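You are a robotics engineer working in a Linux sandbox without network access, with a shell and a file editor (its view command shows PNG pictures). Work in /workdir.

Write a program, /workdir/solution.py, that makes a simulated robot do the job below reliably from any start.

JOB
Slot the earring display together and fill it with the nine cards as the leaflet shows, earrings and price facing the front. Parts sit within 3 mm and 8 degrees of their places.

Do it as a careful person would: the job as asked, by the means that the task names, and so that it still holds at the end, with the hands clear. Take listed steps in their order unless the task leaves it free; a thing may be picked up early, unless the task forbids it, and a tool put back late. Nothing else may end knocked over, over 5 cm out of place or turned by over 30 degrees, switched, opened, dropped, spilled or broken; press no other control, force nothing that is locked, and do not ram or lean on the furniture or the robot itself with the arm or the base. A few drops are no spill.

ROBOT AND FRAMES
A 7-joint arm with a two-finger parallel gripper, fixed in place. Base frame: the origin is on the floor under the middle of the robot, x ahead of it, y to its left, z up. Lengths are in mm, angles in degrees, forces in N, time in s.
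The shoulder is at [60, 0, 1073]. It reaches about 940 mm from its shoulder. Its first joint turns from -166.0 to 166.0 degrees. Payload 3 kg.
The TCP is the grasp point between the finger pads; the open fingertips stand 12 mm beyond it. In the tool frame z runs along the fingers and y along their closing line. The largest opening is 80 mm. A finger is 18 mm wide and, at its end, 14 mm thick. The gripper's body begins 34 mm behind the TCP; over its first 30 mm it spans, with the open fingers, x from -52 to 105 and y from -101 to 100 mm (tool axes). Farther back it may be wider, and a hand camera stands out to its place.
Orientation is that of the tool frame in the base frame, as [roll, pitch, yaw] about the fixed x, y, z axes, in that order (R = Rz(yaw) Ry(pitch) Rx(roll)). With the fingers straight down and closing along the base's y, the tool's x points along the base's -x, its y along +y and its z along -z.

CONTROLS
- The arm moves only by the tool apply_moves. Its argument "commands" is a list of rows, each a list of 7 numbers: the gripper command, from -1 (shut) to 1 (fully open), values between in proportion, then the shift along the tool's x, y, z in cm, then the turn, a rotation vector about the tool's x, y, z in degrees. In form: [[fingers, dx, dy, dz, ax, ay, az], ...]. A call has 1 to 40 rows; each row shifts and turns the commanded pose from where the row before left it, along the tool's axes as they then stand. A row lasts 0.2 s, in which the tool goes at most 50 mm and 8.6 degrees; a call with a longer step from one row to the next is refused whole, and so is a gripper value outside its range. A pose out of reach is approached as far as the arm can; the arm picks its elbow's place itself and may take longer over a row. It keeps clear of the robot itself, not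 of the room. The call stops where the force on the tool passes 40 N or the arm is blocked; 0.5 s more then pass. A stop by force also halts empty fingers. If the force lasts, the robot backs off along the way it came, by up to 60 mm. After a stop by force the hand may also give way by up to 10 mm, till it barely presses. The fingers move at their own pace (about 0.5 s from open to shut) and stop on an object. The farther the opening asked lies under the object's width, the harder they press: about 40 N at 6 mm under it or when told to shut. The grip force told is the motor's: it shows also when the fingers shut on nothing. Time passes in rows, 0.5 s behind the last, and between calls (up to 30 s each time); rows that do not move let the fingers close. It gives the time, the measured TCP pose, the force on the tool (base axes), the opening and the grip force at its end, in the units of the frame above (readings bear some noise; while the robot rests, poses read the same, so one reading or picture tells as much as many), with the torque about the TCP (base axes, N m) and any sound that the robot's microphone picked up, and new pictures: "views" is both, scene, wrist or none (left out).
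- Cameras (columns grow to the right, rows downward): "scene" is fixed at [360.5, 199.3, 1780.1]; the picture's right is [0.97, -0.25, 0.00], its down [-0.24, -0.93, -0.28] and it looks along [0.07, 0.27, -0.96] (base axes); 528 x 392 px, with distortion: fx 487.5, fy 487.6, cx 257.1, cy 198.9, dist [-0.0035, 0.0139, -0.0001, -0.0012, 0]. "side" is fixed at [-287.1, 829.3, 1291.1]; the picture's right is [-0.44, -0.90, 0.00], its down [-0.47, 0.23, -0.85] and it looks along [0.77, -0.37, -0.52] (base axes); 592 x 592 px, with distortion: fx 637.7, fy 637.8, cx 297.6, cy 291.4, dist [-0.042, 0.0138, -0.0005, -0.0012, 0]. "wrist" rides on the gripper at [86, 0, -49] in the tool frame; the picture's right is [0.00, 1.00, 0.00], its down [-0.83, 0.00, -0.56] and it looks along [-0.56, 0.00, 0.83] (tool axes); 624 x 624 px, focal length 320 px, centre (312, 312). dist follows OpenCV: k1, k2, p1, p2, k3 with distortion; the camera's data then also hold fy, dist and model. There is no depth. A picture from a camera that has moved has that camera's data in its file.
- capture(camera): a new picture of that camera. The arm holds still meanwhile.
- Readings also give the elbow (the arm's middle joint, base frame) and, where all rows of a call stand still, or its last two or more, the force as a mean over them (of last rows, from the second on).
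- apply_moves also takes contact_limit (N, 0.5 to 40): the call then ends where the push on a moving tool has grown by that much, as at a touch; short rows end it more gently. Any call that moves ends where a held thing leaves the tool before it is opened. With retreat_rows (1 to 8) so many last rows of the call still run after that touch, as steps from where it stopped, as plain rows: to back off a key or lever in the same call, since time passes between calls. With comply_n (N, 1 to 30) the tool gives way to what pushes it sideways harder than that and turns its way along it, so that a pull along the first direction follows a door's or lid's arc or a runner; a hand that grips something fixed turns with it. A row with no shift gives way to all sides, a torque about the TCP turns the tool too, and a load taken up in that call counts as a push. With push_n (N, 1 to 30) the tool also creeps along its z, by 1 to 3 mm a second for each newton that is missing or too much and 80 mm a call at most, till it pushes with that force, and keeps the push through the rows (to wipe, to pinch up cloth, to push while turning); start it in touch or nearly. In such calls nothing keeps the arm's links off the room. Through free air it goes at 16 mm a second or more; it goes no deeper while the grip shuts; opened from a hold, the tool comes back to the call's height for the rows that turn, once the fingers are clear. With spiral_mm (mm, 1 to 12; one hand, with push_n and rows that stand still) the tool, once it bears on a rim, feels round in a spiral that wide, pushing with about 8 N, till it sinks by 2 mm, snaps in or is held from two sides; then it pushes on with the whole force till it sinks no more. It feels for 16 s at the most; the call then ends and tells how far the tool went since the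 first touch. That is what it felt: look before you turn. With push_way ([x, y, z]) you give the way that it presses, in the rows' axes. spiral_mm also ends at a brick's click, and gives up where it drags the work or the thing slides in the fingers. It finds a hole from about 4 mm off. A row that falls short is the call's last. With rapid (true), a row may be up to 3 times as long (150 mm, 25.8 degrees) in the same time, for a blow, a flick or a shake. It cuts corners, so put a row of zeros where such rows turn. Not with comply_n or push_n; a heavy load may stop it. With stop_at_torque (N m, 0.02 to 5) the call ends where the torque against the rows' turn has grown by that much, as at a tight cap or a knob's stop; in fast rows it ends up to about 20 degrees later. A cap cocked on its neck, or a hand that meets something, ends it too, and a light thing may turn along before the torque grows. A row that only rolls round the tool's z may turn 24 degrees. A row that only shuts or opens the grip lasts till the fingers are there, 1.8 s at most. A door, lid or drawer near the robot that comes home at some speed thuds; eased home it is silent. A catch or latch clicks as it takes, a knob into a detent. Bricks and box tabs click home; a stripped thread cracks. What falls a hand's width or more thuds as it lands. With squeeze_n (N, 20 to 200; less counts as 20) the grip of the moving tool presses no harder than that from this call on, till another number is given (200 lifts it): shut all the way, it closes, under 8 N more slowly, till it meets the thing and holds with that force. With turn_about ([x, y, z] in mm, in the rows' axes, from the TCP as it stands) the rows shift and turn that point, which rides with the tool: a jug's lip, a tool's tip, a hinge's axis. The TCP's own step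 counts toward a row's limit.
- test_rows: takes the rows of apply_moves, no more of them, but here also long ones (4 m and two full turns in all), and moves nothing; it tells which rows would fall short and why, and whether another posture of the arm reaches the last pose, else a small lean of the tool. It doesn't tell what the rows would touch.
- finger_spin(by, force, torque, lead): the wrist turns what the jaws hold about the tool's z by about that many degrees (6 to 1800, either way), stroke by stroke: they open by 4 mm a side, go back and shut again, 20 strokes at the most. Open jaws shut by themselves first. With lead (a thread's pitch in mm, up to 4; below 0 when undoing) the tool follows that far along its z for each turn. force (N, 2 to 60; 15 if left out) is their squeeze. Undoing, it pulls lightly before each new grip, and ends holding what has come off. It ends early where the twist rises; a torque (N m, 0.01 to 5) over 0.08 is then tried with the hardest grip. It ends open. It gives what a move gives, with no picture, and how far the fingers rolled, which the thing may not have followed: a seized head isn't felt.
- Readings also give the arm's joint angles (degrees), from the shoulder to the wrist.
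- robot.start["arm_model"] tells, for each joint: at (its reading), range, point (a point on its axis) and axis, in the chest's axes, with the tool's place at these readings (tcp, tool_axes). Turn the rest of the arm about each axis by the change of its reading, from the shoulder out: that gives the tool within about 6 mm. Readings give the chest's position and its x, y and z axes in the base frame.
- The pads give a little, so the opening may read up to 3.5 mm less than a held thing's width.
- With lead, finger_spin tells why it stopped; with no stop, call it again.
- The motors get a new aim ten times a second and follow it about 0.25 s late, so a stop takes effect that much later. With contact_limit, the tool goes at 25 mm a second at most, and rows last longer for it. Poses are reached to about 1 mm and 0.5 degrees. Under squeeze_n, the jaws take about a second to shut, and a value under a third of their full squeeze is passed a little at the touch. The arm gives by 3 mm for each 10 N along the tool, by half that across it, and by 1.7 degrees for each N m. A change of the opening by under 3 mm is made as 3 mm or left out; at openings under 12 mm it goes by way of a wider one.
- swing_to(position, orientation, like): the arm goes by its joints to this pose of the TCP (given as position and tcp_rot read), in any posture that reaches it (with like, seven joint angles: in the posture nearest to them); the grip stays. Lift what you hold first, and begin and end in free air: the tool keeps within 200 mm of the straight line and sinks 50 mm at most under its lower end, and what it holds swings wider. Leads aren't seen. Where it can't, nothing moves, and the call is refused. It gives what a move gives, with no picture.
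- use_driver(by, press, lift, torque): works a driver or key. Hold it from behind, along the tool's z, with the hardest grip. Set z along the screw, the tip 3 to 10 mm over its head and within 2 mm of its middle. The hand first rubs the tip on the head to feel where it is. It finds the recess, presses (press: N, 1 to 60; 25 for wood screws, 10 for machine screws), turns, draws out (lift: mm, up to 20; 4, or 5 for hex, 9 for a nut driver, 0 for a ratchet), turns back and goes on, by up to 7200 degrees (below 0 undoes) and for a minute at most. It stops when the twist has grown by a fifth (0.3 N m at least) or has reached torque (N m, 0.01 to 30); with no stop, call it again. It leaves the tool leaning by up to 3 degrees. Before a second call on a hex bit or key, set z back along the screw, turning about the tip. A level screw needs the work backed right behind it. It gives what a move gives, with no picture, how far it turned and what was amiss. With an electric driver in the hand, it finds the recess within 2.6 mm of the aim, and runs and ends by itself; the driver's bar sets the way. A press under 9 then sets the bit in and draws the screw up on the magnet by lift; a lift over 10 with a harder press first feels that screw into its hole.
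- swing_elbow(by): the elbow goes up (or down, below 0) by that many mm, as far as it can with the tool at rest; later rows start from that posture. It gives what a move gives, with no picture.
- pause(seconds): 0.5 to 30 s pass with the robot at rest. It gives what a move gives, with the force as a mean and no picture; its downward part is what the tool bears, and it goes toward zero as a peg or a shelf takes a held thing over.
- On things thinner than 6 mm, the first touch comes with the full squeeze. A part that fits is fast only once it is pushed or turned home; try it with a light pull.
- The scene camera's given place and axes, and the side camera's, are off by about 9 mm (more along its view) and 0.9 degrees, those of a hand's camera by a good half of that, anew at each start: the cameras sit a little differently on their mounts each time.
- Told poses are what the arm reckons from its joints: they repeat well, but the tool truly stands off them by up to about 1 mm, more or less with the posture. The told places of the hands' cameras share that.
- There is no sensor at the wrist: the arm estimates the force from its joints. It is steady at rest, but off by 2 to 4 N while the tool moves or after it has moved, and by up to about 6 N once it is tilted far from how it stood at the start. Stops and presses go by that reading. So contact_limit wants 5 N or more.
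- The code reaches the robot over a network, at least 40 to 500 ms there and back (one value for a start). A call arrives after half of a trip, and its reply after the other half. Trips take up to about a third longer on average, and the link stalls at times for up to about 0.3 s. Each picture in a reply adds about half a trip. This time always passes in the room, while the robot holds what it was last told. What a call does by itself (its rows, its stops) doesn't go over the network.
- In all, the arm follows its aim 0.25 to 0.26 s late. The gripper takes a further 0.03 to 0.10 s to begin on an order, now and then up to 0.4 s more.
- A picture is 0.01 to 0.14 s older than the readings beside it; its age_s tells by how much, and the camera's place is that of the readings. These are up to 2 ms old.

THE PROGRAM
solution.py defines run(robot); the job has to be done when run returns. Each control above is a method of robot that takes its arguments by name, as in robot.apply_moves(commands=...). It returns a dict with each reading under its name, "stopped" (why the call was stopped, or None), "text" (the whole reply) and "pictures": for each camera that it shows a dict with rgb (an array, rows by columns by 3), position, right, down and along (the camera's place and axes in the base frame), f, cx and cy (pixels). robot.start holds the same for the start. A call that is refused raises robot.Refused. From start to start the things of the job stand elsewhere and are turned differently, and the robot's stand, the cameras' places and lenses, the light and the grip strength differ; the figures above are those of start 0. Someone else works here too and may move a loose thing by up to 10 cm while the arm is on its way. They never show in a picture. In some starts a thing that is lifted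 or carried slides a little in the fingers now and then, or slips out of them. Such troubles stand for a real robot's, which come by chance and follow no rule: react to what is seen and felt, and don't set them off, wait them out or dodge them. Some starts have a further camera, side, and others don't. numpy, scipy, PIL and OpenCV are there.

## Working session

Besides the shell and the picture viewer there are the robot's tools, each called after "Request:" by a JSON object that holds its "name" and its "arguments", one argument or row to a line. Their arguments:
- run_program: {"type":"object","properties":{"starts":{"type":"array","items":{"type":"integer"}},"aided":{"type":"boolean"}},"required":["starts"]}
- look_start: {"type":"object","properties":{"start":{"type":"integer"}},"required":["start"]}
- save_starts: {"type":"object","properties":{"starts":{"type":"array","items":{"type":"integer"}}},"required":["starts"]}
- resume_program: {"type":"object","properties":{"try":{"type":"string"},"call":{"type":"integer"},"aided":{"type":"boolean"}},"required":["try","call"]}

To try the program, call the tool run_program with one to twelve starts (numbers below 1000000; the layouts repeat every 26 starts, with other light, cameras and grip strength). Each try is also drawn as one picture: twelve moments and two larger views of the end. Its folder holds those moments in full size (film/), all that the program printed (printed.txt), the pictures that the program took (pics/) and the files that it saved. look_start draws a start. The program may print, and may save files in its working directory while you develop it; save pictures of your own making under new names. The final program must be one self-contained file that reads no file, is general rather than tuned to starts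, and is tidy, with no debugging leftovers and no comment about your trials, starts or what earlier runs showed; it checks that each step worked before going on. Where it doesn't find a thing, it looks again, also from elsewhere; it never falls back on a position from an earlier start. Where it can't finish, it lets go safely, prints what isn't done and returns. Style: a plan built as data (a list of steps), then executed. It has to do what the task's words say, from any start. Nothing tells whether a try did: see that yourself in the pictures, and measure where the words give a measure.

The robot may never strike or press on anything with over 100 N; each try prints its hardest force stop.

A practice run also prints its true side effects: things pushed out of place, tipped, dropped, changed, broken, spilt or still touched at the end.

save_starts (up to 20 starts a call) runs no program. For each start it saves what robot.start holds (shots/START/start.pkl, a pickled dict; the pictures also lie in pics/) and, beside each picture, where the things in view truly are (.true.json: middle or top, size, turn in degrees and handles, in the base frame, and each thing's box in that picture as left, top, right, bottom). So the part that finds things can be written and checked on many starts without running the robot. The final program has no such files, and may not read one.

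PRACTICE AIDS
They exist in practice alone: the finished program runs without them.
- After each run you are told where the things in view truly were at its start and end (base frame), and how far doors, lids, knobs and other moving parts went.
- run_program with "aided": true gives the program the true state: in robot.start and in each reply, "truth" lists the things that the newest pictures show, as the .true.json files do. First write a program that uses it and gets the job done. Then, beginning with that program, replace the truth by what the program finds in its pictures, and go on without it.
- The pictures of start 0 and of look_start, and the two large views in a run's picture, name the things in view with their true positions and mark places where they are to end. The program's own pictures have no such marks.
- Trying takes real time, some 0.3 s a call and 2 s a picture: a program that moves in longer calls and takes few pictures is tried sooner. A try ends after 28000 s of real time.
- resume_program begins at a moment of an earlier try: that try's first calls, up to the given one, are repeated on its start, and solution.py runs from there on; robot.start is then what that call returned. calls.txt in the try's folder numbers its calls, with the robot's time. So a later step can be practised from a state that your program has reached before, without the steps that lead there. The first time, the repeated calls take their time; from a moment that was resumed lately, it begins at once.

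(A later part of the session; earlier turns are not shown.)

```bash
cd /workdir && cat src/b_vision.py
```

```text
# ---------------------------------------------------------------- seeing

def told_camera(picture):
    u, _, vt = np.linalg.svd(np.array([picture[k] for k in ("right", "down", "along")]).T)
    return pose(u @ vt, picture["position"])


def first_hit(eye, rays, solids, margin=0.0):
    """After how many of its lengths each ray meets one of the solids, grown by margin."""
    first = np.full(len(rays), np.inf)
    for T, boxes in solids:
        start, ray = apply(inv(T), eye), rays @ T[:3, :3]
        ray = np.where(np.abs(ray) < 1e-9, 1e-9, ray)[:, None]
        a, b = (boxes[:, 0] - margin - start) / ray, (boxes[:, 1] + margin - start) / ray
        near, far = np.minimum(a, b).max(2), np.maximum(a, b).min(2)
        first = np.minimum(first, np.where((near < far) & (far > 0), near, np.inf).min(1))
    return first


def facing(sight, n1, n2):
    """Which edge points show, by their faces, and which of them lie on the outline."""
    sight = sight / norm(sight, axis=-1, keepdims=True)
    a, b = (sight * n1).sum(-1), (sight * n2).sum(-1)
    outline, bend = (a > 0) != (b > 0), (n1 * n2).sum(-1)
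    return outline | (np.minimum(a, b) > 0.08) & ((bend < 0.4) | (bend > 0.9999)), outline


def edge_maps(soft):
    """For eight directions: how clear an edge runs that way near each pixel (0 to 1).

    Steps of colour count by how far they stand out of the picture's grain and shading. The
    matrix that scales them so is given too.
    """
    image = np.log(cv2.GaussianBlur(soft, (0, 0), 0.65) + 25)
    gx, gy = (cv2.Sobel(image, cv2.CV_32F, *d) / 4 for d in ((1, 0), (0, 1)))
    grain = np.concatenate([g[::3, ::3].reshape(-1, 3) for g in (gx, gy)])
    for _ in range(6):
        scale = np.linalg.cholesky(inv(grain.T @ grain / len(grain) + 4e-6 * np.eye(3)))
        grain = grain[norm(grain @ scale, axis=1) < 3.5]
    gx, gy = gx @ scale, gy @ scale
    xx, yy, xy = (gx * gx).sum(2), (gy * gy).sum(2), (gx * gy).sum(2)
    strength, way = np.sqrt(np.hypot(xx - yy, 2 * xy)), np.arctan2(2 * xy, xx - yy) / 2
    here, across = np.indices(way.shape)[::-1], np.array([np.cos(way), np.sin(way)])
    ridge = np.all([strength >= cv2.remap(strength, *np.float32(here + k * across),
                                          cv2.INTER_LINEAR) for k in (-1, 1)], 0)
    clear = ridge * np.clip((strength - 2.2) / 4, 0, 1)
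    maps = [np.float32(clear * np.clip(-np.cos(2 * way - k * np.pi / 4) * 2.5 - 1.3, 0, 1))
            for k in range(8)]
    return np.array([cv2.GaussianBlur(cv2.dilate(m, np.ones((3, 3))), (0, 0), 0.8)
                     for m in maps]), scale


class Shot:
    """A picture of the hand camera; mount corrects the camera's told place."""

    def __init__(self, picture, tool, gap, mount):
        self.rgb, self.f = picture["rgb"], picture["f"]
        self.centre = np.array([picture["cx"], picture["cy"]]) - 0.5
        self.size = np.array(self.rgb.shape[1::-1])
        self.told, self.tool, self.mount = told_camera(picture), tool, mount
        self.fingers = (tool, finger_boxes(gap))
        self.soft = cv2.GaussianBlur(self.rgb.astype(np.float32), (0, 0), 0.7)
        self.edges, self.scale = edge_maps(self.soft)
        self.cache = {}

    @property
    def camera(self):
        return self.told @ self.mount

    def project(self, points, camera=None):
        camera = self.camera if camera is None else camera
        q = (points - camera[:3, 3]) @ camera[:3, :3]
        return q[..., :2] / np.maximum(q[..., 2:], 1.0) * self.f + self.centre

    def inside(self, pixels, border=4):
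        return ((pixels > border) & (pixels < self.size - 1 - border)).all(-1)

    def lookup(self, image, pixels, *layer):
        x, y = np.moveaxis(np.clip(np.rint(pixels), 0, self.size - 1).astype(int), -1, 0)
        return image[(*layer, y, x)]

    def mask(self, colour):
        if colour not in self.cache:
            self.cache[colour] = colour_mask(self.rgb, colour)
        return self.cache[colour]

    def open_to_view(self, thing, points, others):
        eye = self.camera[:3, 3]
        rack = [thing.rack] if thing.racked else []
        seen = self.inside(self.project(points))
        seen &= first_hit(eye, points - eye, [self.fingers] + others + rack, 1.2) > 1
        return seen & (thing.shape.convex or first_hit(eye, points - eye, [thing.solid], -0.75) > 1)

    def pixels(self, poses, local):
        """Where the points show, for each of many poses."""
        view = np.float32(inv(self.camera) @ poses)
        q = view[:, :3] @ np.float32(np.c_[local, np.ones(len(local))].T)
        return (q[:, :2] / np.maximum(q[:, 2:], 1.0)).transpose(0, 2, 1) * self.f + self.centre

    def colour_share(self, colour, spots, poses):
        """For poses that lie close together: how many of the spots in view have the colour."""
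        sight = (inv(typical(poses)) @ self.camera)[0, :3, 3] - spots[:, 0]
        shown = (sight * spots[:, 1]).sum(1) > 0.1 * norm(sight, axis=1)
        pixels = self.pixels(poses, spots[shown, 0])
        inside = self.inside(pixels)
        return (self.lookup(self.mask(colour), pixels) & inside).sum(1) / \
            np.maximum(inside.sum(1), 2.5)

    def edge_share(self, samples, poses, close=True):
        """For each pose, how much of the edges in view the picture shows.

        Of poses that lie close together, one tells for all which edges those are.
        """
        usual = typical(poses) if close else poses
        shown, outline = facing((inv(usual) @ self.camera)[:, None, :3, 3] - samples[0], *samples[2:])
        local, along = samples[:2, shown.any(0)]
        weight = (shown * (0.4 + 0.6 * outline))[:, shown.any(0)]
        way = self.pixels(usual, local + 0.5 * along) - self.pixels(usual, local)
        layer = np.rint(np.arctan2(way[..., 1], way[..., 0]) / (np.pi / 8)).astype(int) % 8
        pixels = self.pixels(poses, local)
        return (self.lookup(self.edges, pixels, layer) * self.inside(pixels) * weight).sum(1) / \
            np.maximum(weight.sum(1), 1)

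    def depth_map(self, solids):
        pixels = grid(*(np.arange(1, n, 3) for n in self.size))
        rays = np.c_[(pixels - self.centre) / self.f, np.ones(len(pixels))] @ self.camera[:3, :3].T
        depth = first_hit(self.camera[:3, 3], rays, solids, 0.5).reshape((self.size + 1) // 3).T
        return cv2.resize(np.float32(depth), tuple(self.size), interpolation=cv2.INTER_NEAREST)

    def votes(self, colour, points, alike, unlike):
        """0 to 1: how much speaks for a thing of this colour at each point.

        The colour counts for less in front of known solids that are alike, and where it may
        just be shade on the mat.
        """
        alike, unlike = self.depth_map(alike), self.depth_map([self.fingers] + unlike)
        shown = np.float32(self.mask(colour) * (1 - 0.7 * self.mask("mat")))
        votes = 0.15 + np.where(alike < unlike, 0.65, 0.85) * cv2.GaussianBlur(shown, (0, 0), 1)
        pixels, depth = self.project(points), apply(inv(self.camera), points)[:, 2]
        seen = self.inside(pixels) & (depth < self.lookup(np.minimum(alike, unlike), pixels) + 3)
        return np.where(seen, self.lookup(votes, pixels), 0.62)

    def match(self, thing, others, reach):
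        """Looks across the thing's edges for the picture's own, up to reach pixels away.

        Gives the edge points in the thing's frame, the pixels found, the directions across,
        which were found, and which lie on the outline.
        """
        shape = thing.shape
        local, along, n1, n2 = shape.samples(np.clip(shape.radius / 25, 1.5, 3.0))
        R = thing.T[:3, :3].T
        points = apply(thing.T, local)
        shown, outline = facing(self.camera[:3, 3] - points, n1 @ R, n2 @ R)
        shown[shown] = self.open_to_view(thing, points[shown], others)
        local, points, along = local[shown], points[shown], along[shown] @ R
        if not len(local):
            return local, np.zeros((0, 2)), np.zeros((0, 2)), shown[shown], shown[shown]
        pixels = self.project(points)
        way = self.project(points + 0.1 * along) - pixels
        way /= norm(way, axis=1, keepdims=True) + 1e-9
        across = way[:, ::-1] * (-1, 1)
        t = span(reach + 1, 0.5)
        line = pixels[:, None] + t[:, None] * across[:, None]
        profile = sum(cv2.remap(self.soft, (line + k * way[:, None]).astype(np.float32), None,
                                cv2.INTER_LINEAR, borderMode=cv2.BORDER_REPLICATE)
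                      for k in (-1, 0, 1)) / 3
        profile = profile / (profile.mean(1, keepdims=True) + 25) @ self.scale
        slope, t = norm(profile[:, 2:] - profile[:, :-2], axis=2), t[2:-2]
        a, b, c = slope[:, :-2], slope[:, 1:-1], slope[:, 2:]
        peaks = np.where((b >= a) & (b >= c), np.log1p(b) * np.exp(-(t / reach) ** 2 * 0.7), 0)
        i, k = np.arange(len(b)), peaks.argmax(1)
        a, b, c = a[i, k], b[i, k], c[i, k]
        found = (peaks[i, k] > 0) & (b > 1.5)
        offset = t[k] + 0.25 * (a - c) / np.minimum(a - 2 * b + c, -1e-6)
        return local, pixels + np.where(found, offset, 0)[:, None] * across, across, found, \
            outline[shown]


def solve(residuals, start, sigmas, softness):
    """Robust least squares for parameters that lie within about sigmas of zero."""
    x, sigmas = np.array(start, float), np.asarray(sigmas, float)
    for _ in range(4):
        r = residuals(x)
        J = np.array([(residuals(x + 0.01 * e) - r) / 0.01 for e in np.eye(len(x))]).T
        w = 1 / (1 + (r / softness) ** 2) / (4 * softness ** 2)
        x -= np.linalg.solve(J.T @ (J * w[:, None]) + np.diag(sigmas ** -2),
                             J.T @ (w * r) + x / sigmas ** 2)
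    return x


def fit(thing, shots, others, sigmas, pivot, reaches=(5, 4, 2.5, 2), firsts=None, mount_sigmas=()):
    """The thing, moved so that its edges meet those in the shots, and rated.

    It shifts along and turns about the pivot's axes, each by about sigmas. firsts holds, for
    each shot, where to look for the edges at first. With mount_sigmas the correction of the
    camera's mount is fitted too and left in the shots.
    """
    rest, mount = inv(pivot) @ thing.T, shots[0].mount
    x = np.zeros(6 + len(mount_sigmas))
    result = replace(thing)
    for reach in reaches:
        matches = [shot.match(guess, others, reach)
                   for shot, guess in zip(shots, firsts or [result] * len(shots))]

        def residuals(x):
            T = pivot @ twist(x) @ rest
            fix = mount @ twist(x[6:]) if len(x) > 6 else mount
            return np.concatenate([
                ((shot.project(apply(T, local), shot.told @ fix) - pixels) * across).sum(1)[found]
                for shot, (local, pixels, across, found, _) in zip(shots, matches)])

        for softness in (30, 5, 1) if firsts else (max(0.45, reach / 4),):
            x = solve(residuals, x, [*sigmas, *mount_sigmas], softness)
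        result.T, firsts = pivot @ twist(x) @ rest, None
        for shot in shots if len(x) > 6 else ():
            shot.mount = mount @ twist(x[6:])
    result.quality, result.surprise = rate(result, shots, others), norm(x[:6] / sigmas)
    return result


def locate(thing, shots, others, sigmas, pivot=None, tries=1500):
    """The thing where the shots show it best, within about sigmas of where it was thought to be."""
    shape, pivot = thing.shape, thing.T if pivot is None else pivot
    samples = shape.samples(max(3.0, shape.radius / 12))
    views = [(shot, samples[:, shot.open_to_view(thing, apply(thing.T, samples[0]), others)])
             for shot in shots]
    random, kept = np.random.default_rng(0), np.zeros((1, 6))
    for size in (1.3, 0.5, 0.2):
        moves = kept[random.integers(len(kept), size=tries)] + random.normal(0, size, (tries, 6))
        moves = np.concatenate([kept, moves])
        poses = pivot @ twists(moves * sigmas) @ inv(pivot) @ thing.T
        score = np.mean([shot.edge_share(shown, poses)
                         * (0.5 + 0.5 * shot.colour_share(shape.colour, shape.spots, poses))
                         for shot, shown in views], 0) - 0.01 * norm(moves, axis=1)
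        best = np.argsort(-score)
        kept = moves[best[:40]]
    guesses = [thing.T, *islice(distinct(poses[best], shape, 1.0), 8)]
    return max((fit(thing, shots, others, sigmas, pivot, (3, 2.5, 2, 2),
                    firsts=[replace(thing, T=T)] * len(shots)) for T in guesses),
               key=lambda t: t.quality - 0.015 * t.surprise)


def rate(thing, shots, others):
    """0 to 1: how much of its outline and of its colour the shots show where it should be."""
    hits, colours = [], []
    for shot in shots:
        local, pixels, across, found, outline = shot.match(thing, others, 2.5)
        near = np.abs(((shot.project(apply(thing.T, local)) - pixels) * across).sum(1)) < 1.2
        layer = np.rint(np.arctan2(across[:, 0], -across[:, 1]) / (np.pi / 8)).astype(int) % 8
        strong = np.clip(shot.lookup(shot.edges, pixels, layer) * 3, 0, 1)
        hits += list((found * near * strong)[outline])
        points = apply(thing.T, thing.shape.spots[:, 0])
        sight = shot.camera[:3, 3] - points
        shown = (sight * (thing.shape.spots[:, 1] @ thing.T[:3, :3].T)).sum(1) > \
            0.15 * norm(sight, axis=1)
        shown &= shot.open_to_view(thing, points, others)
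        colours += list(shot.lookup(shot.mask(thing.shape.colour), shot.project(points))[shown])
    if len(hits) < 12:
        return 0.0
    return float(np.mean(hits) * min(1, (sum(colours) + 0.5) / (0.8 * len(colours) + 0.5)))


def marked(thing, shots, others):
    """Above 0 if the shots show the thing's marks, below 0 if they show a blank in their place."""
    points, normal = thing.shape.marks
    points, evidence = apply(thing.T, points), 0.0
    for shot in shots:
        shown = shot.open_to_view(thing, points, others)
        if between(shot.camera[:3, 3] - points.mean(0), thing.T[:3, :3] @ normal) < 72 \
                and shown.mean() > 0.5:
            green = np.log(shot.lookup(shot.soft, shot.project(points[shown]))[:, 1] + 10)
            evidence += min(np.ptp(np.percentile(green, (10, 90))) - 0.15, 0.15)
    return evidence


def right_way_round(thing, shots, others, expected):
    """The flip of the thing that its marks bear out, or else the one nearest to the expected."""
    def merit(flipped):
        return marked(flipped, shots, others) + 0.015 * np.trace(expected[:3, :3].T @ flipped.T[:3, :3])

    flips = [replace(thing, T=thing.T @ flip) for flip in thing.shape.flips]
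    return max(flips, key=merit) if thing.shape.marks else thing


def hunt(shape, shots, alike, unlike, region, cell=2.0):
    """Likely poses, best first, of a part that may lie any way about the region's origin.

    The shots vote on where in space its colour is. Many guesses then climb toward filling that
    room, and at last toward the pictures' edges too.
    """
    random = np.random.default_rng(0)
    axes = span(140, cell), span(140, cell), np.arange(-14, 180, cell)
    cells, corner = apply(region, grid(*axes)), region @ shift(*(a[0] for a in axes))
    sharp = np.prod([shot.votes(shape.colour, cells, alike, unlike) for shot in shots], 0)
    sharp = np.pad(sharp.reshape([len(a) for a in axes])[1:-1, 1:-1, 1:-1], 1)
    soft = gaussian_filter(sharp, 1.5)
    samples = random.permutation(shape.samples(3.0), axis=1)[:, :80]
    edge, _, n1, n2 = samples
    inner, outer = edge - 1.5 * n1 - min(1.5, shape.width / 2) * n2, edge + 3.5 * n1 + 1.5 * n2

    def filled(votes, poses, local):
        q = np.float32(inv(corner) @ poses)[:, :3] @ np.float32(np.c_[local, np.ones(len(local))].T)
        i = np.clip(np.rint(q / cell).astype(int), 0, np.array(votes.shape)[:, None] - 1)
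        return votes[i[:, 0], i[:, 1], i[:, 2]].mean(1)

    seeds = random.choice(cells[np.argsort(-soft.ravel())[:3000]], 60000)
    turns = Rotation.from_quat(random.normal(size=(len(seeds), 4)))
    poses = twists(np.c_[seeds - turns.apply(random.choice(inner, len(seeds))),
                         turns.as_rotvec(degrees=True)])
    poses = poses[np.argsort(-filled(soft, poses, inner))[:600]]
    levers = norm(np.cross(np.eye(3)[:, None], shape.corners - shape.middle), axis=2).max(1)
    for size in np.geomspace(8, 0.5, 50):
        moves = random.standard_t(2, (len(poses), 16, 6)) * (random.random((len(poses), 16, 6)) < 0.5)
        moves = (moves * size * np.r_[1, 1, 1, np.degrees(1 / levers)]).reshape(-1, 6)
        moves = about(shape.middle, twists(moves)).reshape(-1, 16, 4, 4)
        moves[:, :len(shape.flips)] = shape.flips
        tries, votes = (poses[:, None] @ moves).reshape(-1, 4, 4), soft if size > 2.3 else sharp
        score = filled(votes, tries, inner) - 0.7 * filled(votes, tries, outer)
        if votes is sharp:
            score += 0.5 * np.mean([shot.edge_share(samples, tries, False) for shot in shots], 0)
        best = score.reshape(-1, 16).argmax(1) + 16 * np.arange(len(poses))
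        poses = tries[best[np.argsort(-score[best])[:int(0.95 * len(poses))]]]
    return poses


def rank(shape, shots, turns, places, racked=False):
    """The likely ones of all poses that a turn and a place make, best first."""
    samples = shape.samples(max(6.0, shape.radius / 8))
    if racked:
        samples = samples[:, samples[0, :, 2] > shape.holder[1, 2] + 1]
    _, tiles = np.unique(places[:, :2] // 50, axis=0, return_inverse=True)
    best = []
    for tile in (places[tiles.ravel() == i] for i in np.unique(tiles)):
        views = [s for s in shots if s.inside(s.project(tile.mean(0)), -30)]
        for turn in turns if 2 * len(views) > len(shots) else ():
            poses = np.repeat(turn[None], len(tile), 0)
            poses[:, :3, 3] += tile
            colour = np.array([s.colour_share(shape.colour, shape.spots, poses) for s in views])
            likely = colour.mean(0) > 0.55
            if likely.any():
                poses = poses[likely]
                score = np.mean([s.edge_share(samples, poses) * (0.5 + 0.5 * share[likely])
                                 for s, share in zip(views, colour)], 0)
                best += [(score[i], poses[i].copy()) for i in np.argsort(-score)[:10]]
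    return [T for _, T in sorted(best, key=lambda b: -b[0])[:5000]]


def distinct(ranked, shape, apart):
    """Those poses of a ranking that lie farther than apart from all better ones."""
    marks = np.full((1, 2, 3), np.inf)
    for T in ranked:
        mark = apply(T, [shape.middle, shape.middle + (0, 0, 20)])
        if norm(mark - marks, axis=2).max(1).min() > apart:
            marks = np.concatenate([marks, mark[None]])
            yield T


MAT_X, MAT_Y, RIM = 392, (-130, 112), 8
TRAY_EDGE, TABLE_DROP, TABLE_EDGE = MAT_Y[0] - RIM, 9, -155


def off_mat(x, y):
    """How far points of the tray's frame lie outside its mat."""
    return np.maximum(np.abs(x) - MAT_X, np.maximum(MAT_Y[0] - y, y - MAT_Y[1]))


def tray_in(picture):
    """Roughly the tray's frame and how well it fits, from a fixed camera's picture.

    The tray shows as a blue mat with the pale base in its middle and its front to the robot.
    """
    step, camera = 6.0, told_camera(picture)
    masks = [colour_mask(picture["rgb"], c).astype(np.float32) for c in ("mat", "wood")]
    xs = span(1100, step)
    offsets = grid(span(450, step), span(450, step))
    side = len(span(450, step))

    def seen_from_above(z):
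        q = apply(inv(camera), grid(xs, xs, [z]))
        flat = q[:, :2] / np.maximum(q[:, 2:], 1)
        r2 = np.minimum((flat ** 2).sum(1, keepdims=True), 1)
        k = picture.get("dist", (0, 0))
        pixels = flat * (1 + k[0] * r2 + k[1] * r2 ** 2) * picture["f"] \
            + (picture["cx"], picture["cy"])
        pixels = pixels.reshape(len(xs), len(xs), 2).astype(np.float32)
        return [cv2.remap(m, pixels, None, cv2.INTER_LINEAR) for m in masks]

    def best_at(z, yaws):
        mat, wood = seen_from_above(z)
        results = []
        for yaw in yaws:
            u, v = (offsets @ spin(z=yaw)[:2, :2]).T.reshape(2, side, side)
            out = off_mat(u, v) + 5
            base = (np.abs(u) < 125) & (np.abs(v) < 85)
            on_mat = 1.0 * (out < 0) - 2.5 * base - 2.0 * ((out > 0) & (out < 40))
            on_wood = 1.0 * base - 1.0 * ((np.abs(u) < 150) & (out < 0) & ~base)
            score = fftconvolve(mat, on_mat[::-1, ::-1], "same") \
                + fftconvolve(wood, on_wood[::-1, ::-1], "same")
            i, j = np.unravel_index(score.argmax(), score.shape)
            T = shift(xs[i], xs[j], z) @ spin(z=yaw)
            if T[:2, 1] @ T[:2, 3] > 0:
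                results.append((score[i, j] / (out < 0).sum(), yaw, T))
        return max(results, key=lambda r: r[0], default=(0, 0, np.eye(4)))

    _, yaw, _ = max((best_at(z, range(0, 360, 6)) for z in (650, 800)), key=lambda r: r[0])
    score, _, T = max((best_at(z, yaw + span(4.5, 1.5)) for z in range(550, 951, 20)),
                      key=lambda r: r[0])
    return T, score


def base_in(shot, near, reach, height, turn):
    """The base as one shot shows it, within that reach, height and turn of the pose near."""
    turns = [spin(z=heading(near[:3, 0]) + a) for a in span(turn, 1.5)]
    places = apply(near, grid(span(reach, 3), span(reach, 3), span(height, height / 8)))
    fits = [fit(Thing(BASE, T), [shot], [], (10, 10, 10, 1.5, 1.5, 3), T, (8, 6, 4, 2))
            for T in islice(distinct(rank(BASE, [shot], turns, places), BASE, 4), 3)]
    return max(fits, key=lambda t: t.quality, default=Thing(BASE, near))
```

```bash
cd /workdir && sed -n 1,470p src/d_job.py
```

```text
# ---------------------------------------------------------------- the plan

@dataclass
class Step:
    """A part goes into its support, to the seat in the support's frame, sliding in by depth."""
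    name: str
    shape: Shape
    support: str
    seat: np.ndarray
    depth: float


# Sides and rails are set toward the back of their play, as the cards lean forward in theirs.
ROWS = {"front": ("pink", "teal", "black"), "middle": ("teal", "black", "pink"),
        "top": ("black", "pink", "teal")}
PLAN = [
    Step("left side", SIDE, "base", shift(-90, 15.4, 4) @ spin(z=90), 10),
    Step("right side", SIDE, "base", shift(90, 15.4, 4) @ spin(z=90), 10),
    Step("front rail", RAIL, "base", shift(0, -26.4, 25), 11),
    Step("middle rail", RAIL, "base", shift(0, 13.6, 55), 11),
    Step("top rail", RAIL, "base", shift(0, 53.6, 85), 11),
    Step("left cone", CONE, "base", shift(-102, -66, 14), 10),
    Step("right cone", CONE, "base", shift(102, -66, 14), 10),
    Step("plaque", PLAQUE, "base", shift(0, -68, 4), 10),
] + [Step(f"{colour} card of the {row} row", card, f"{row} rail",
          shift(70 * (colours.index(colour) - 1), 0.1, 10), 10)
     for row, colours in ROWS.items() for colour, card in CARDS.items()]

BASE_VIEWS = [hand(0, -15, 120), hand(0, 20, 105, 0, 20), hand(20, 0, 140, 90),
              hand(10, 0, 105, 90, 25), hand(0, 10, 150, 170)]
SURVEY = [((SIDE, RAIL), [hand(-290, -20, 230), hand(-340, -40, 200, -30)]),
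          ((*CARDS.values(), PLAQUE, CONE), [hand(250, -30, 220), hand(330, -20, 190)])]
AREAS = [(450, -50), (450, 60), (270, -30), (-270, -30), (0, -60), (-450, -20)]
REVIEW, PARKED = hand(0, -50, 190, 0, 15), hand(0, -120, 260, 0, -15)

# The tray and the table, the other goods that may lie on it, and the board with the leaflet.
GROUND = np.array([box(MAT_X + RIM, (TRAY_EDGE, MAT_Y[1] + RIM), (-50, 0)),
                   box(900, (TABLE_EDGE, 600), (-50, -TABLE_DROP))])
GOODS = np.array([box((430 * s, 900 * s), (TABLE_EDGE, 600), (-50, 30)) for s in (-1, 1)])
LEAFLET_POSE, LEAFLET = shift(0, 144, 0) @ spin(x=-30), box(218, (0, 20), (-12, 420))[None]

# How well a fit has to be rated, and how far a part may be from where it is thought to be.
SURE, LIKELY, POSSIBLE = 0.82, 0.7, 0.48
IN_RACK, ON_FLAT = (1.5, 1.5, 0.4, 2.5, 0.1, 0.5), (3, 3, 0.5, 0.4, 0.4, 3)
IN_SEAT, AS_SUPPORT = (1, 1, 1.5, 2, 0.5, 0.5), (2, 2, 0.7, 0.15, 0.15, 0.4)
FIRM_IN_HAND, SUNK_IN_HAND = (0.3, 0.6, 0.3, 2, 0.3, 0.25), (0.4, 0.6, 11, 2, 0.5, 0.25)
ASTRAY, ASTRAY_IN_HAND = (2, 2, 2, 3, 3, 3), (2, 0.6, 2, 2, 3, 1)

ATTEMPTS = 10

# A part first enters its seat by ENTRY. Where it doesn't, it is tried a little to each side.
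ENTRY = 6.0
ACROSS, ALONG = (0, -1.2, 1.2, -2.4, 2.4, -3.6, 3.6), (0, 1.3, -1.3, 2.6, -2.6, 4, -4)
AROUND = sorted(product(ALONG, ACROSS), key=norm)[:21]


@dataclass
class Spot:
    """Where a part may be put: its seat in a support's frame, and how deep it slides in there."""
    support: Thing
    seat: np.ndarray
    depth: float = 0.0
    cost: float = 0.0

    @property
    def T(self):
        return self.support.T @ self.seat


def resting(shape, turn):
    """The pose of a part, so turned, that rests with its middle over the origin."""
    T = shift(*-apply(turn, shape.middle)) @ turn
    return shift(z=-apply(T, shape.corners)[:, 2].min()) @ T


FLAT = [spin(x=90), spin(z=180) @ spin(x=-90)]


def brink(shape):
    """The y at which a board, FLAT on its face or back, has its top out over the tray's edge."""
    return TRAY_EDGE + max(6, shape.middle[2] - 15)


def stances(shape, fallen):
    """The ways in which a part may stand in the tray's frame, or lie if it may have fallen."""
    if shape is RAIL:
        return [spin(z=a) for a in span(90, 2)]
    if shape is SIDE:
        return [spin(z=0), spin(z=180)]
    if shape is CONE:
        return [np.eye(4)] + [resting(CONE, spin(z=a) @ spin(y=tilt)) for a in range(0, 360, 12)
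                              for tilt in (90, 104.4) if fallen]
    return [spin(x=a) for a in ((0,) if shape is PLAQUE else (0, 3, 5.5, -5.5))]


@dataclass
class Grasp:
    """A way to take a part: the tool in the part's frame, and the part in the tool's once lifted.

    The fingers come with that opening and first meet the part at that width.
    """
    cost: float
    T: np.ndarray
    opening: float
    width: float
    held: np.ndarray = None

    def __post_init__(self):
        self.held = inv(self.T) if self.held is None else self.held


def usual_grasps(shape, firm):
    """A cone may also be taken by its tip, which does for carrying but is not firm."""
    pads = [(5 * i, hand(x, 0, z, 90, pitch)) for i, (x, z) in enumerate(shape.holds)
            for pitch in span(135 if shape is CONE else 55, 5)]
    if shape is CONE and not firm:
        pads += [(10 + abs(roll) / 4, hand(0, 0, 47, 90, pitch) @ spin(x=roll))
                 for pitch in span(30, 5) for roll in (0, -8, 8)]
    turns = [(0, a) for a in range(0, 360, 8)] if shape is CONE else [(0, 0), (3, 180)]
    return [Grasp(cost + more, about((T[0, 3], 0, 0), spin(z=a)) @ T @ shift(z=-6),
                  shape.opening, shape.width) for cost, T in pads for more, a in turns]


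def pinches(shape):
    """A stiff board that lies flat is taken by two of its edges."""
    x, z, turn, width = shape.pinch
    return [Grasp(20 - 3 * deep, shift(x, 0, z) @ spin(y=turn) @ spin(x=face)
                  @ hand(0, 0, 12 * np.cos(a) + 9.3 * abs(np.sin(a)) - deep, yaw, np.degrees(a)),
                  width + 14, width)
            for face, yaw, deep in product((90, -90), (0, 180), (0, 1, 2, 3))
            for a in np.radians(span(55, 5))]


def scoops(shape):
    """Where a board's rim lies clear, one finger reaches past it and the other onto its face.

    They close at a slant to it, and the board swings in between the pads as it is lifted.
    """
    for (x, z, outward), up, yaw in product(shape.rims, (-1, 1), (90, 270)):
        rim = shift(x, 0, z) @ spin(y=outward)
        for slant, deep in product((0, 25, 40, 52, 62, 68, 74), (3.5, 5, 7, 10)):
            a = np.radians(slant)
            width = (shape.width + deep * np.sin(a)) / np.cos(a)
            tool = rim @ shift(y=-up * shape.width / 2) @ spin(x=-up * slant) \
                @ hand(0, up * (width / 2 + 2.5), 12 - deep, yaw)
            shut = rim @ hand(0, 0, 12 - deep, yaw)
            if clearance(shut, finger_boxes(shape.width), [(np.eye(4), shape.boxes)]) > -1:
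                yield Grasp(5 + slant / 8 + 100 / deep, tool, width + 8, width, inv(shut))


def swing(part, grasp):
    """The tool's way as it raises a part about its far edge, till that lies flat between the pads."""
    tool = part.T @ grasp.T
    turn = rotvec(tool @ grasp.held @ inv(part.T))
    far = apply(grasp.held, part.shape.corners)[:, 2]
    hinge, hold = part.corners[far > far.max() - 1].mean(0), (part.T @ inv(grasp.held))[:3, 3]
    return [shift(*apply(about(hinge, spin(*k * turn)), hold) - hold + k * (hold - tool[:3, 3])) @ tool
            for k in (1 / 3, 2 / 3, 1)]


@lru_cache(maxsize=None)
def grasps(shape, firm, astray):
    ways = usual_grasps(shape, firm)
    if astray:
        ways += [*scoops(shape), *(pinches(shape) if shape.pinch else ())]
    return [way for way in ways if clearance(way.T, HAND_BOXES, [(np.eye(4), shape.boxes)]) > 1.5]


def squared(T, shape):
    """A part's pose in the tool frame, once the pads have centred it and turned it flat."""
    if shape is CONE:
        turn = np.cross(T[:3, 2], T[:3, 2] * (1, 0, 1))
    else:
        across = T[:3, np.abs(T[1, :3]).argmax()]
        turn = np.cross(across, (0, np.sign(across[1]), 0))
    T = spin(*np.degrees(turn)) @ T
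    x, z = shape.pinch[:2] if shape.pinch else (0, 0)
    return shift(y=-apply(T, (x, 0, z))[1]) @ T


def play(part):
    return ASTRAY if part.astray else IN_RACK if part.racked else ON_FLAT


def misfit(part, T):
    """How far a part is from the pose T: the shift of its foot, and its turn."""
    off = inv(T) @ part.T
    if part.shape is CONE:
        return norm(off[:3, 3]), between(off[:3, 2], (0, 0, 1))
    return norm(off[:3, 3]), min(norm(rotvec(off @ spin(z=a))) for a in part.shape.turns)


class Insertion:
    """Feels the held part into a spot: first across the slot, then along it.

    A board is tilted so that the corner at one end (-1 or 1) of its foot goes in ahead, well
    inside the slot. That corner slides to the slot's end, and the board swings in about it.
    Other parts (end 0) go in level. Places are those of the corner, in the spot's frame.
    """

    def __init__(self, arm, spot, end):
        self.arm, self.held, self.spot, self.end = arm, arm.held, spot, end
        self.foot = end * self.held.shape.foot
        self.tilt = end and np.degrees(np.arcsin((ENTRY + 2.5) / (2 * self.foot)))
        self.inside, self.entered = self.foot - 5 * end, spot.depth - ENTRY

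    def tool(self, x, y, z, tilted=True):
        return self.spot.T @ shift(x, y, z) @ spin(y=self.tilt * tilted) @ shift(-self.foot) \
            @ inv(self.held.T)

    def place(self, x=None):
        return apply(inv(self.spot.T) @ self.arm.T @ self.held.T,
                     (self.foot if x is None else x, 0, 0))

    def descend(self, offset, z):
        arm, x, y = self.arm, self.inside + offset[0], offset[1]
        over = self.tool(x, y, self.spot.depth + 4)
        arm.move(self.tool(x, y, self.place()[2]))
        if arm.feel(over):
            arm.settle(over, apply(self.held.T, (self.foot, 0, 0)))
            arm.feel(self.tool(x, y, z), 10.0, step=2.0)
        note("in", offset, self.place() - (self.inside, 0, 0))

    def withdraw(self):
        self.arm.move(shift(z=10 + max(0, self.spot.depth - self.place()[2])) @ self.arm.T, step=10)

    def sound(self):
        """A touch on the rim tells how low the part hangs in the fingers."""
        shape = self.held.shape
        self.descend((0, 5.5 + shape.width / 2 * bool(shape.foot)), self.spot.depth - 15)
        sunk = max(self.place()[2] - self.spot.depth + 0.5, -8 if self.held.astray else -1.5)
        self.held.T = inv(self.arm.T) @ shift(z=-sunk) @ self.arm.T @ self.held.T
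        self.withdraw()

    def swing_in(self, along, y):
        arm = self.arm
        if self.end or along:
            arm.feel(self.tool(self.foot + self.end + along, y, self.entered), step=2.0)
        x = self.place()[0]
        if not self.end or arm.feel(self.tool(x, y, self.entered, False), 12.0, step=2.0):
            arm.feel(self.tool(x - self.end / 2, y, -5, False), 12.0, step=2.0)
        note("home", along, x - self.foot, self.place(0))
        if self.place(0)[2] < 3:
            return True
        arm.feel(self.tool(x, y, self.entered + 1))
        return False

    def attempt(self, offset):
        self.descend(offset, self.entered)
        x, y, z = self.place()
        if z < self.entered + 2.5 and any(self.swing_in(offset[0] + (self.end or 1) * along, y)
                                        for along in ALONG):
            return True
        self.withdraw()
        return False

    def run(self):
        """Tells whether the part is home."""
        if not (self.held.astray and self.end) and self.attempt((0, 0)):
            return True
        self.sound()
        return any(map(self.attempt, AROUND if self.held.shape is CONE else product([0], ACROSS)))


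# ---------------------------------------------------------------- the job

class Job:
    def __init__(self, robot):
        self.robot, self.arm = robot, Arm(robot)
        self.base = Thing(BASE, np.eye(4))
        self.loose, self.placed, self.emptied = [], {"base": self.base}, []
        self.grasp, self.origin, self.lost = None, [], []
        self.phantoms, self.shunned = [], []

    # What stands where

    @property
    def tray(self):
        return self.base.T

    def parts(self, but=None):
        return [t.solid for t in (*self.loose, *self.placed.values()) if t is not but]

    def racks(self):
        return [t.rack for t in self.loose + self.emptied if t.racked]

    def obstacles(self, but=None):
        return self.parts(but) + self.racks() + [(self.tray @ LEAFLET_POSE, LEAFLET)]

    def solids(self, but=None):
        return self.obstacles(but) + [(self.tray, GROUND)]

    def hiders(self, but=None):
        held = self.arm.held
        return self.parts(but) + self.racks() \
            + ([(self.arm.T @ held.T, held.shape.boxes)] if held else [])

    def missing(self, shape):
        return sum(step.shape is shape and step.name not in self.placed for step in PLAN) \
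            - sum(t.shape is shape for t in self.loose)

    def seat(self, step):
        return Spot(self.placed[step.support], step.seat, step.depth)

    def ground(self, around, reach, step):
        """Places on the tray, the base and the table, about a point of the tray's frame."""
        x, y = (grid(span(reach[0], step), span(reach[1], step)) + around[:2]).T
        z = np.where(off_mat(x, y) < RIM + 6, 0, -TABLE_DROP) + 14 * (abs(x) < 125) * (abs(y) < 85)
        return apply(self.tray, np.c_[x, y, z][y > TABLE_EDGE])

    # Finding things

    def find_tray(self):
        """Roughly the tray's frame; the arm goes aside if it may be hiding it."""
        arm = self.arm
        home = shift(*arm.T[:2, 3] * (360 / norm(arm.T[:2, 3]) - 1), 30) @ arm.T
        yield tray_in(self.robot.start["pictures"]["scene"])
        for aside in (45, -45, 80):
            arm.move(spin(z=aside) @ home)
            yield tray_in(self.robot.capture(camera="scene")["pictures"]["scene"])

    def find_base(self):
        """Finds the display's base, and with it how the hand camera really sits on its mount."""
        arm = self.arm
        for tray in (tray for tray, score in self.find_tray() if score > 0.35):
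            arm.move(tray @ hand(0, -20, 270))
            shots = [arm.shot()]
            firsts = [base_in(shots[0], tray, 45, 56, 4.5)]
            note("first", firsts[0].quality)
            if firsts[0].quality < POSSIBLE:
                continue
            tray = levelled(firsts[0].T)
            for view in BASE_VIEWS:
                arm.move(tray @ view)
                shots.append(arm.shot())
                firsts.append(base_in(shots[-1], tray, 24, 24, 1.5))
            base = fit(Thing(BASE, tray), shots, [], (10, 10, 10, 1, 1, 3), tray, (2.5, 3, 2, 2),
                       firsts, mount_sigmas=(5, 5, 5, 0.6, 0.6, 0.6))
            note("base", base.T[:3, 3], rotvec(base.T), base.quality, shots[0].mount[:3, 3])
            if base.quality > LIKELY:
                arm.mount, self.base.T = shots[0].mount, levelled(base.T)
                return
            arm.move(tray @ hand(0, -20, 270))
        raise Mishap("the display's base can't be found")

    def track(self, shot):
        """The tray slides when it is pushed, so all on it is moved to where the base shows."""
        seen = locate(self.base, [shot], self.hiders(self.base), AS_SUPPORT)
        note("track", (inv(self.tray) @ seen.T)[:3, 3], rotvec(inv(self.tray) @ seen.T), seen.quality)
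        if seen.quality > LIKELY:
            slide = shift(z=self.tray[2, 3] - seen.T[2, 3]) @ levelled(seen.T) @ inv(self.tray)
            for thing in (*self.loose, *self.placed.values(), *self.emptied):
                thing.T = slide @ thing.T

    def measure(self, part, shots, sigmas=None, tries=1500):
        sigmas = play(part) if sigmas is None else sigmas
        return locate(part, shots, self.hiders(part), sigmas, levelled(part.T), tries)

    def unknown(self, thing):
        """Whether there is room for a thing where it seems to be."""
        if thing.racked:
            room = clearance(*thing.rack, self.parts() + [t.rack for t in self.loose if t.racked])
        elif thing.astray:
            room = clearance(*thing.solid, self.parts() + [(self.tray, GROUND)]) + 9
        else:
            room = clearance(*thing.solid, self.solids())
        return room > -3 and all(t.shape is not thing.shape or norm(t.middle - thing.middle) > 15
                                 for t in (*self.loose, *self.placed.values(), *self.phantoms))

    def sightings(self, shape, shots, places, fallen=False):
        """Time and again, the best fit of a part of this kind where none is known to be."""
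        racked = shape.holder is not None
        turns = [pose(self.tray[:3, :3]) @ turn for turn in stances(shape, fallen)]
        ranked = islice(distinct(rank(shape, shots, turns, places, racked), shape, 8), 80)
        guesses, fits = [Thing(shape, T, racked) for T in ranked], {}
        while True:
            for guess in islice(filter(self.unknown, guesses), 5):
                fits[guess] = fits.get(guess) or self.measure(guess, shots, tries=300)
            yield max(filter(self.unknown, fits.values()), key=lambda t: t.quality,
                      default=Thing(shape, self.tray))

    def stray(self, hint, shots, around):
        """The best fit of a part like the hint, near it or elsewhere, that may lie any way."""
        shape = hint.shape
        known = [(t.shape.colour, t.solid) for t in (*self.loose, *self.placed.values())] \
            + [("wood", rack) for rack in self.racks()] \
            + [("mat", (self.tray, box(MAT_X, MAT_Y, (-50, 0.1))[None]))]
        alike = [solid for colour, solid in known if colour == shape.colour] \
            + [(self.tray, GROUND), (self.tray @ LEAFLET_POSE, LEAFLET)]
        unlike = [solid for colour, solid in known if colour != shape.colour]
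        poses = hunt(shape, shots, alike, unlike, self.tray @ shift(*around))
        guesses = filter(self.unknown, (Thing(shape, T, astray=True) for T in distinct(poses, shape, 4)))
        fits = [self.measure(guess, shots, tries=600) for guess in islice(guesses, 4)]
        fits.append(self.measure(Thing(shape, hint.T, astray=True), shots, np.multiply(ASTRAY, 2.5)))
        return max(filter(self.unknown, fits), key=lambda t: t.quality, default=Thing(shape, self.tray))

    def survey(self):
        """Forgets where the parts in stock were, and finds them from above."""
        self.loose = [t for t in self.loose if t.astray]
        places = self.ground((0, -10), (440, 150), 2.5)
        for shapes, views in SURVEY:
            for view in views:
                if any(map(self.missing, shapes)):
                    self.travel(self.tray @ view)
                    shot = self.arm.shot()
                for shape in filter(self.missing, shapes):
                    for part in islice(self.sightings(shape, [shot], places), self.missing(shape)):
                        if part.quality < (LIKELY if part.racked else SURE):
                            break
                        note("found", part.shape.name, apply(inv(self.tray), part.T[:3, 3]), part.quality)
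                        self.loose.append(part)

    def outlooks(self, point, distance):
        """Poses of the hand from which to see a point, each from a new side, the front first."""
        here = shift(*point) @ pose(self.tray[:3, :3])
        options = [(abs(yaw) / 30, here @ hand(0, 0, 0, yaw, pitch) @ shift(z=-distance),
                    self.arm.opening) for yaw in span(150, 30) for pitch in span(30, 15)]
        sights = []
        for _, tool, _ in sorted(self.possible(options), key=lambda o: o[0]):
            sight = point - apply(tool, CAMERA)
            if all(between(sight, other) > 25 for other in sights):
                sights.append(sight)
                yield tool

    def search(self, shape, areas):
        """Looks at one area after the other, from several sides, for a part that is missing."""
        best = Thing(shape, self.tray)
        for x, y in areas:
            shots = []
            for view in islice(self.outlooks(apply(self.tray, (x, y, 0)), 170), 4):
                self.travel(view)
                shots.append(self.arm.shot())
            seen = next(self.sightings(shape, shots, self.ground((x, y), (120, 120), 3), True))
            note("search", (x, y), len(shots), apply(inv(self.tray), seen.middle), seen.quality)
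            if seen.quality < SURE and len(shots) > 1:
                stray = self.stray(seen, shots, (x, y))
                note("stray", apply(inv(self.tray), stray.middle), stray.quality)
                seen = stray if stray.quality > seen.quality + 0.03 else seen
            best = max(best, seen, key=lambda t: t.quality)
            if best.quality > LIKELY:
                break
        if best.astray and best.quality > POSSIBLE:
            best = self.examine(best, ASTRAY)
            best = right_way_round(best, shots, self.hiders(), self.tray)
            note("lies", apply(inv(self.tray), best.middle), (inv(self.tray) @ best.T)[:3, 1], (inv(self.tray) @ best.T)[:3, 2], best.quality)
        if best.quality > POSSIBLE:
            self.loose.append(best)

    def examine(self, part, sigmas, views=()):
        """The part as it shows from two sides, and from more while that leaves doubt."""
        more = self.outlooks(part.middle, 60 + part.shape.radius)
        shots, seen = [], Thing(part.shape, part.T)
        for tool in islice(chain(islice(more, 2 - len(views)), views, more), 4):
            self.travel(tool)
            shots.append(self.arm.shot())
            if len(shots) > 1 + part.astray:
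                seen = self.measure(part, shots, np.multiply(sigmas, len(shots) - 1 - part.astray))
                note("look", apply(inv(self.tray), seen.T[:3, 3]), rotvec(inv(part.T) @ seen.T), seen.quality)
                if seen.quality > SURE:
                    break
        return right_way_round(seen, shots, self.hiders(part), part.T) if part.astray else seen

    # Getting about

    def room(self, tool, opening, but=None):
        return min(clearance(tool, HAND_BOXES, self.solids(but) + [(self.tray, GOODS)]),
                   clearance(tool, finger_boxes(opening), self.solids(but)))
```

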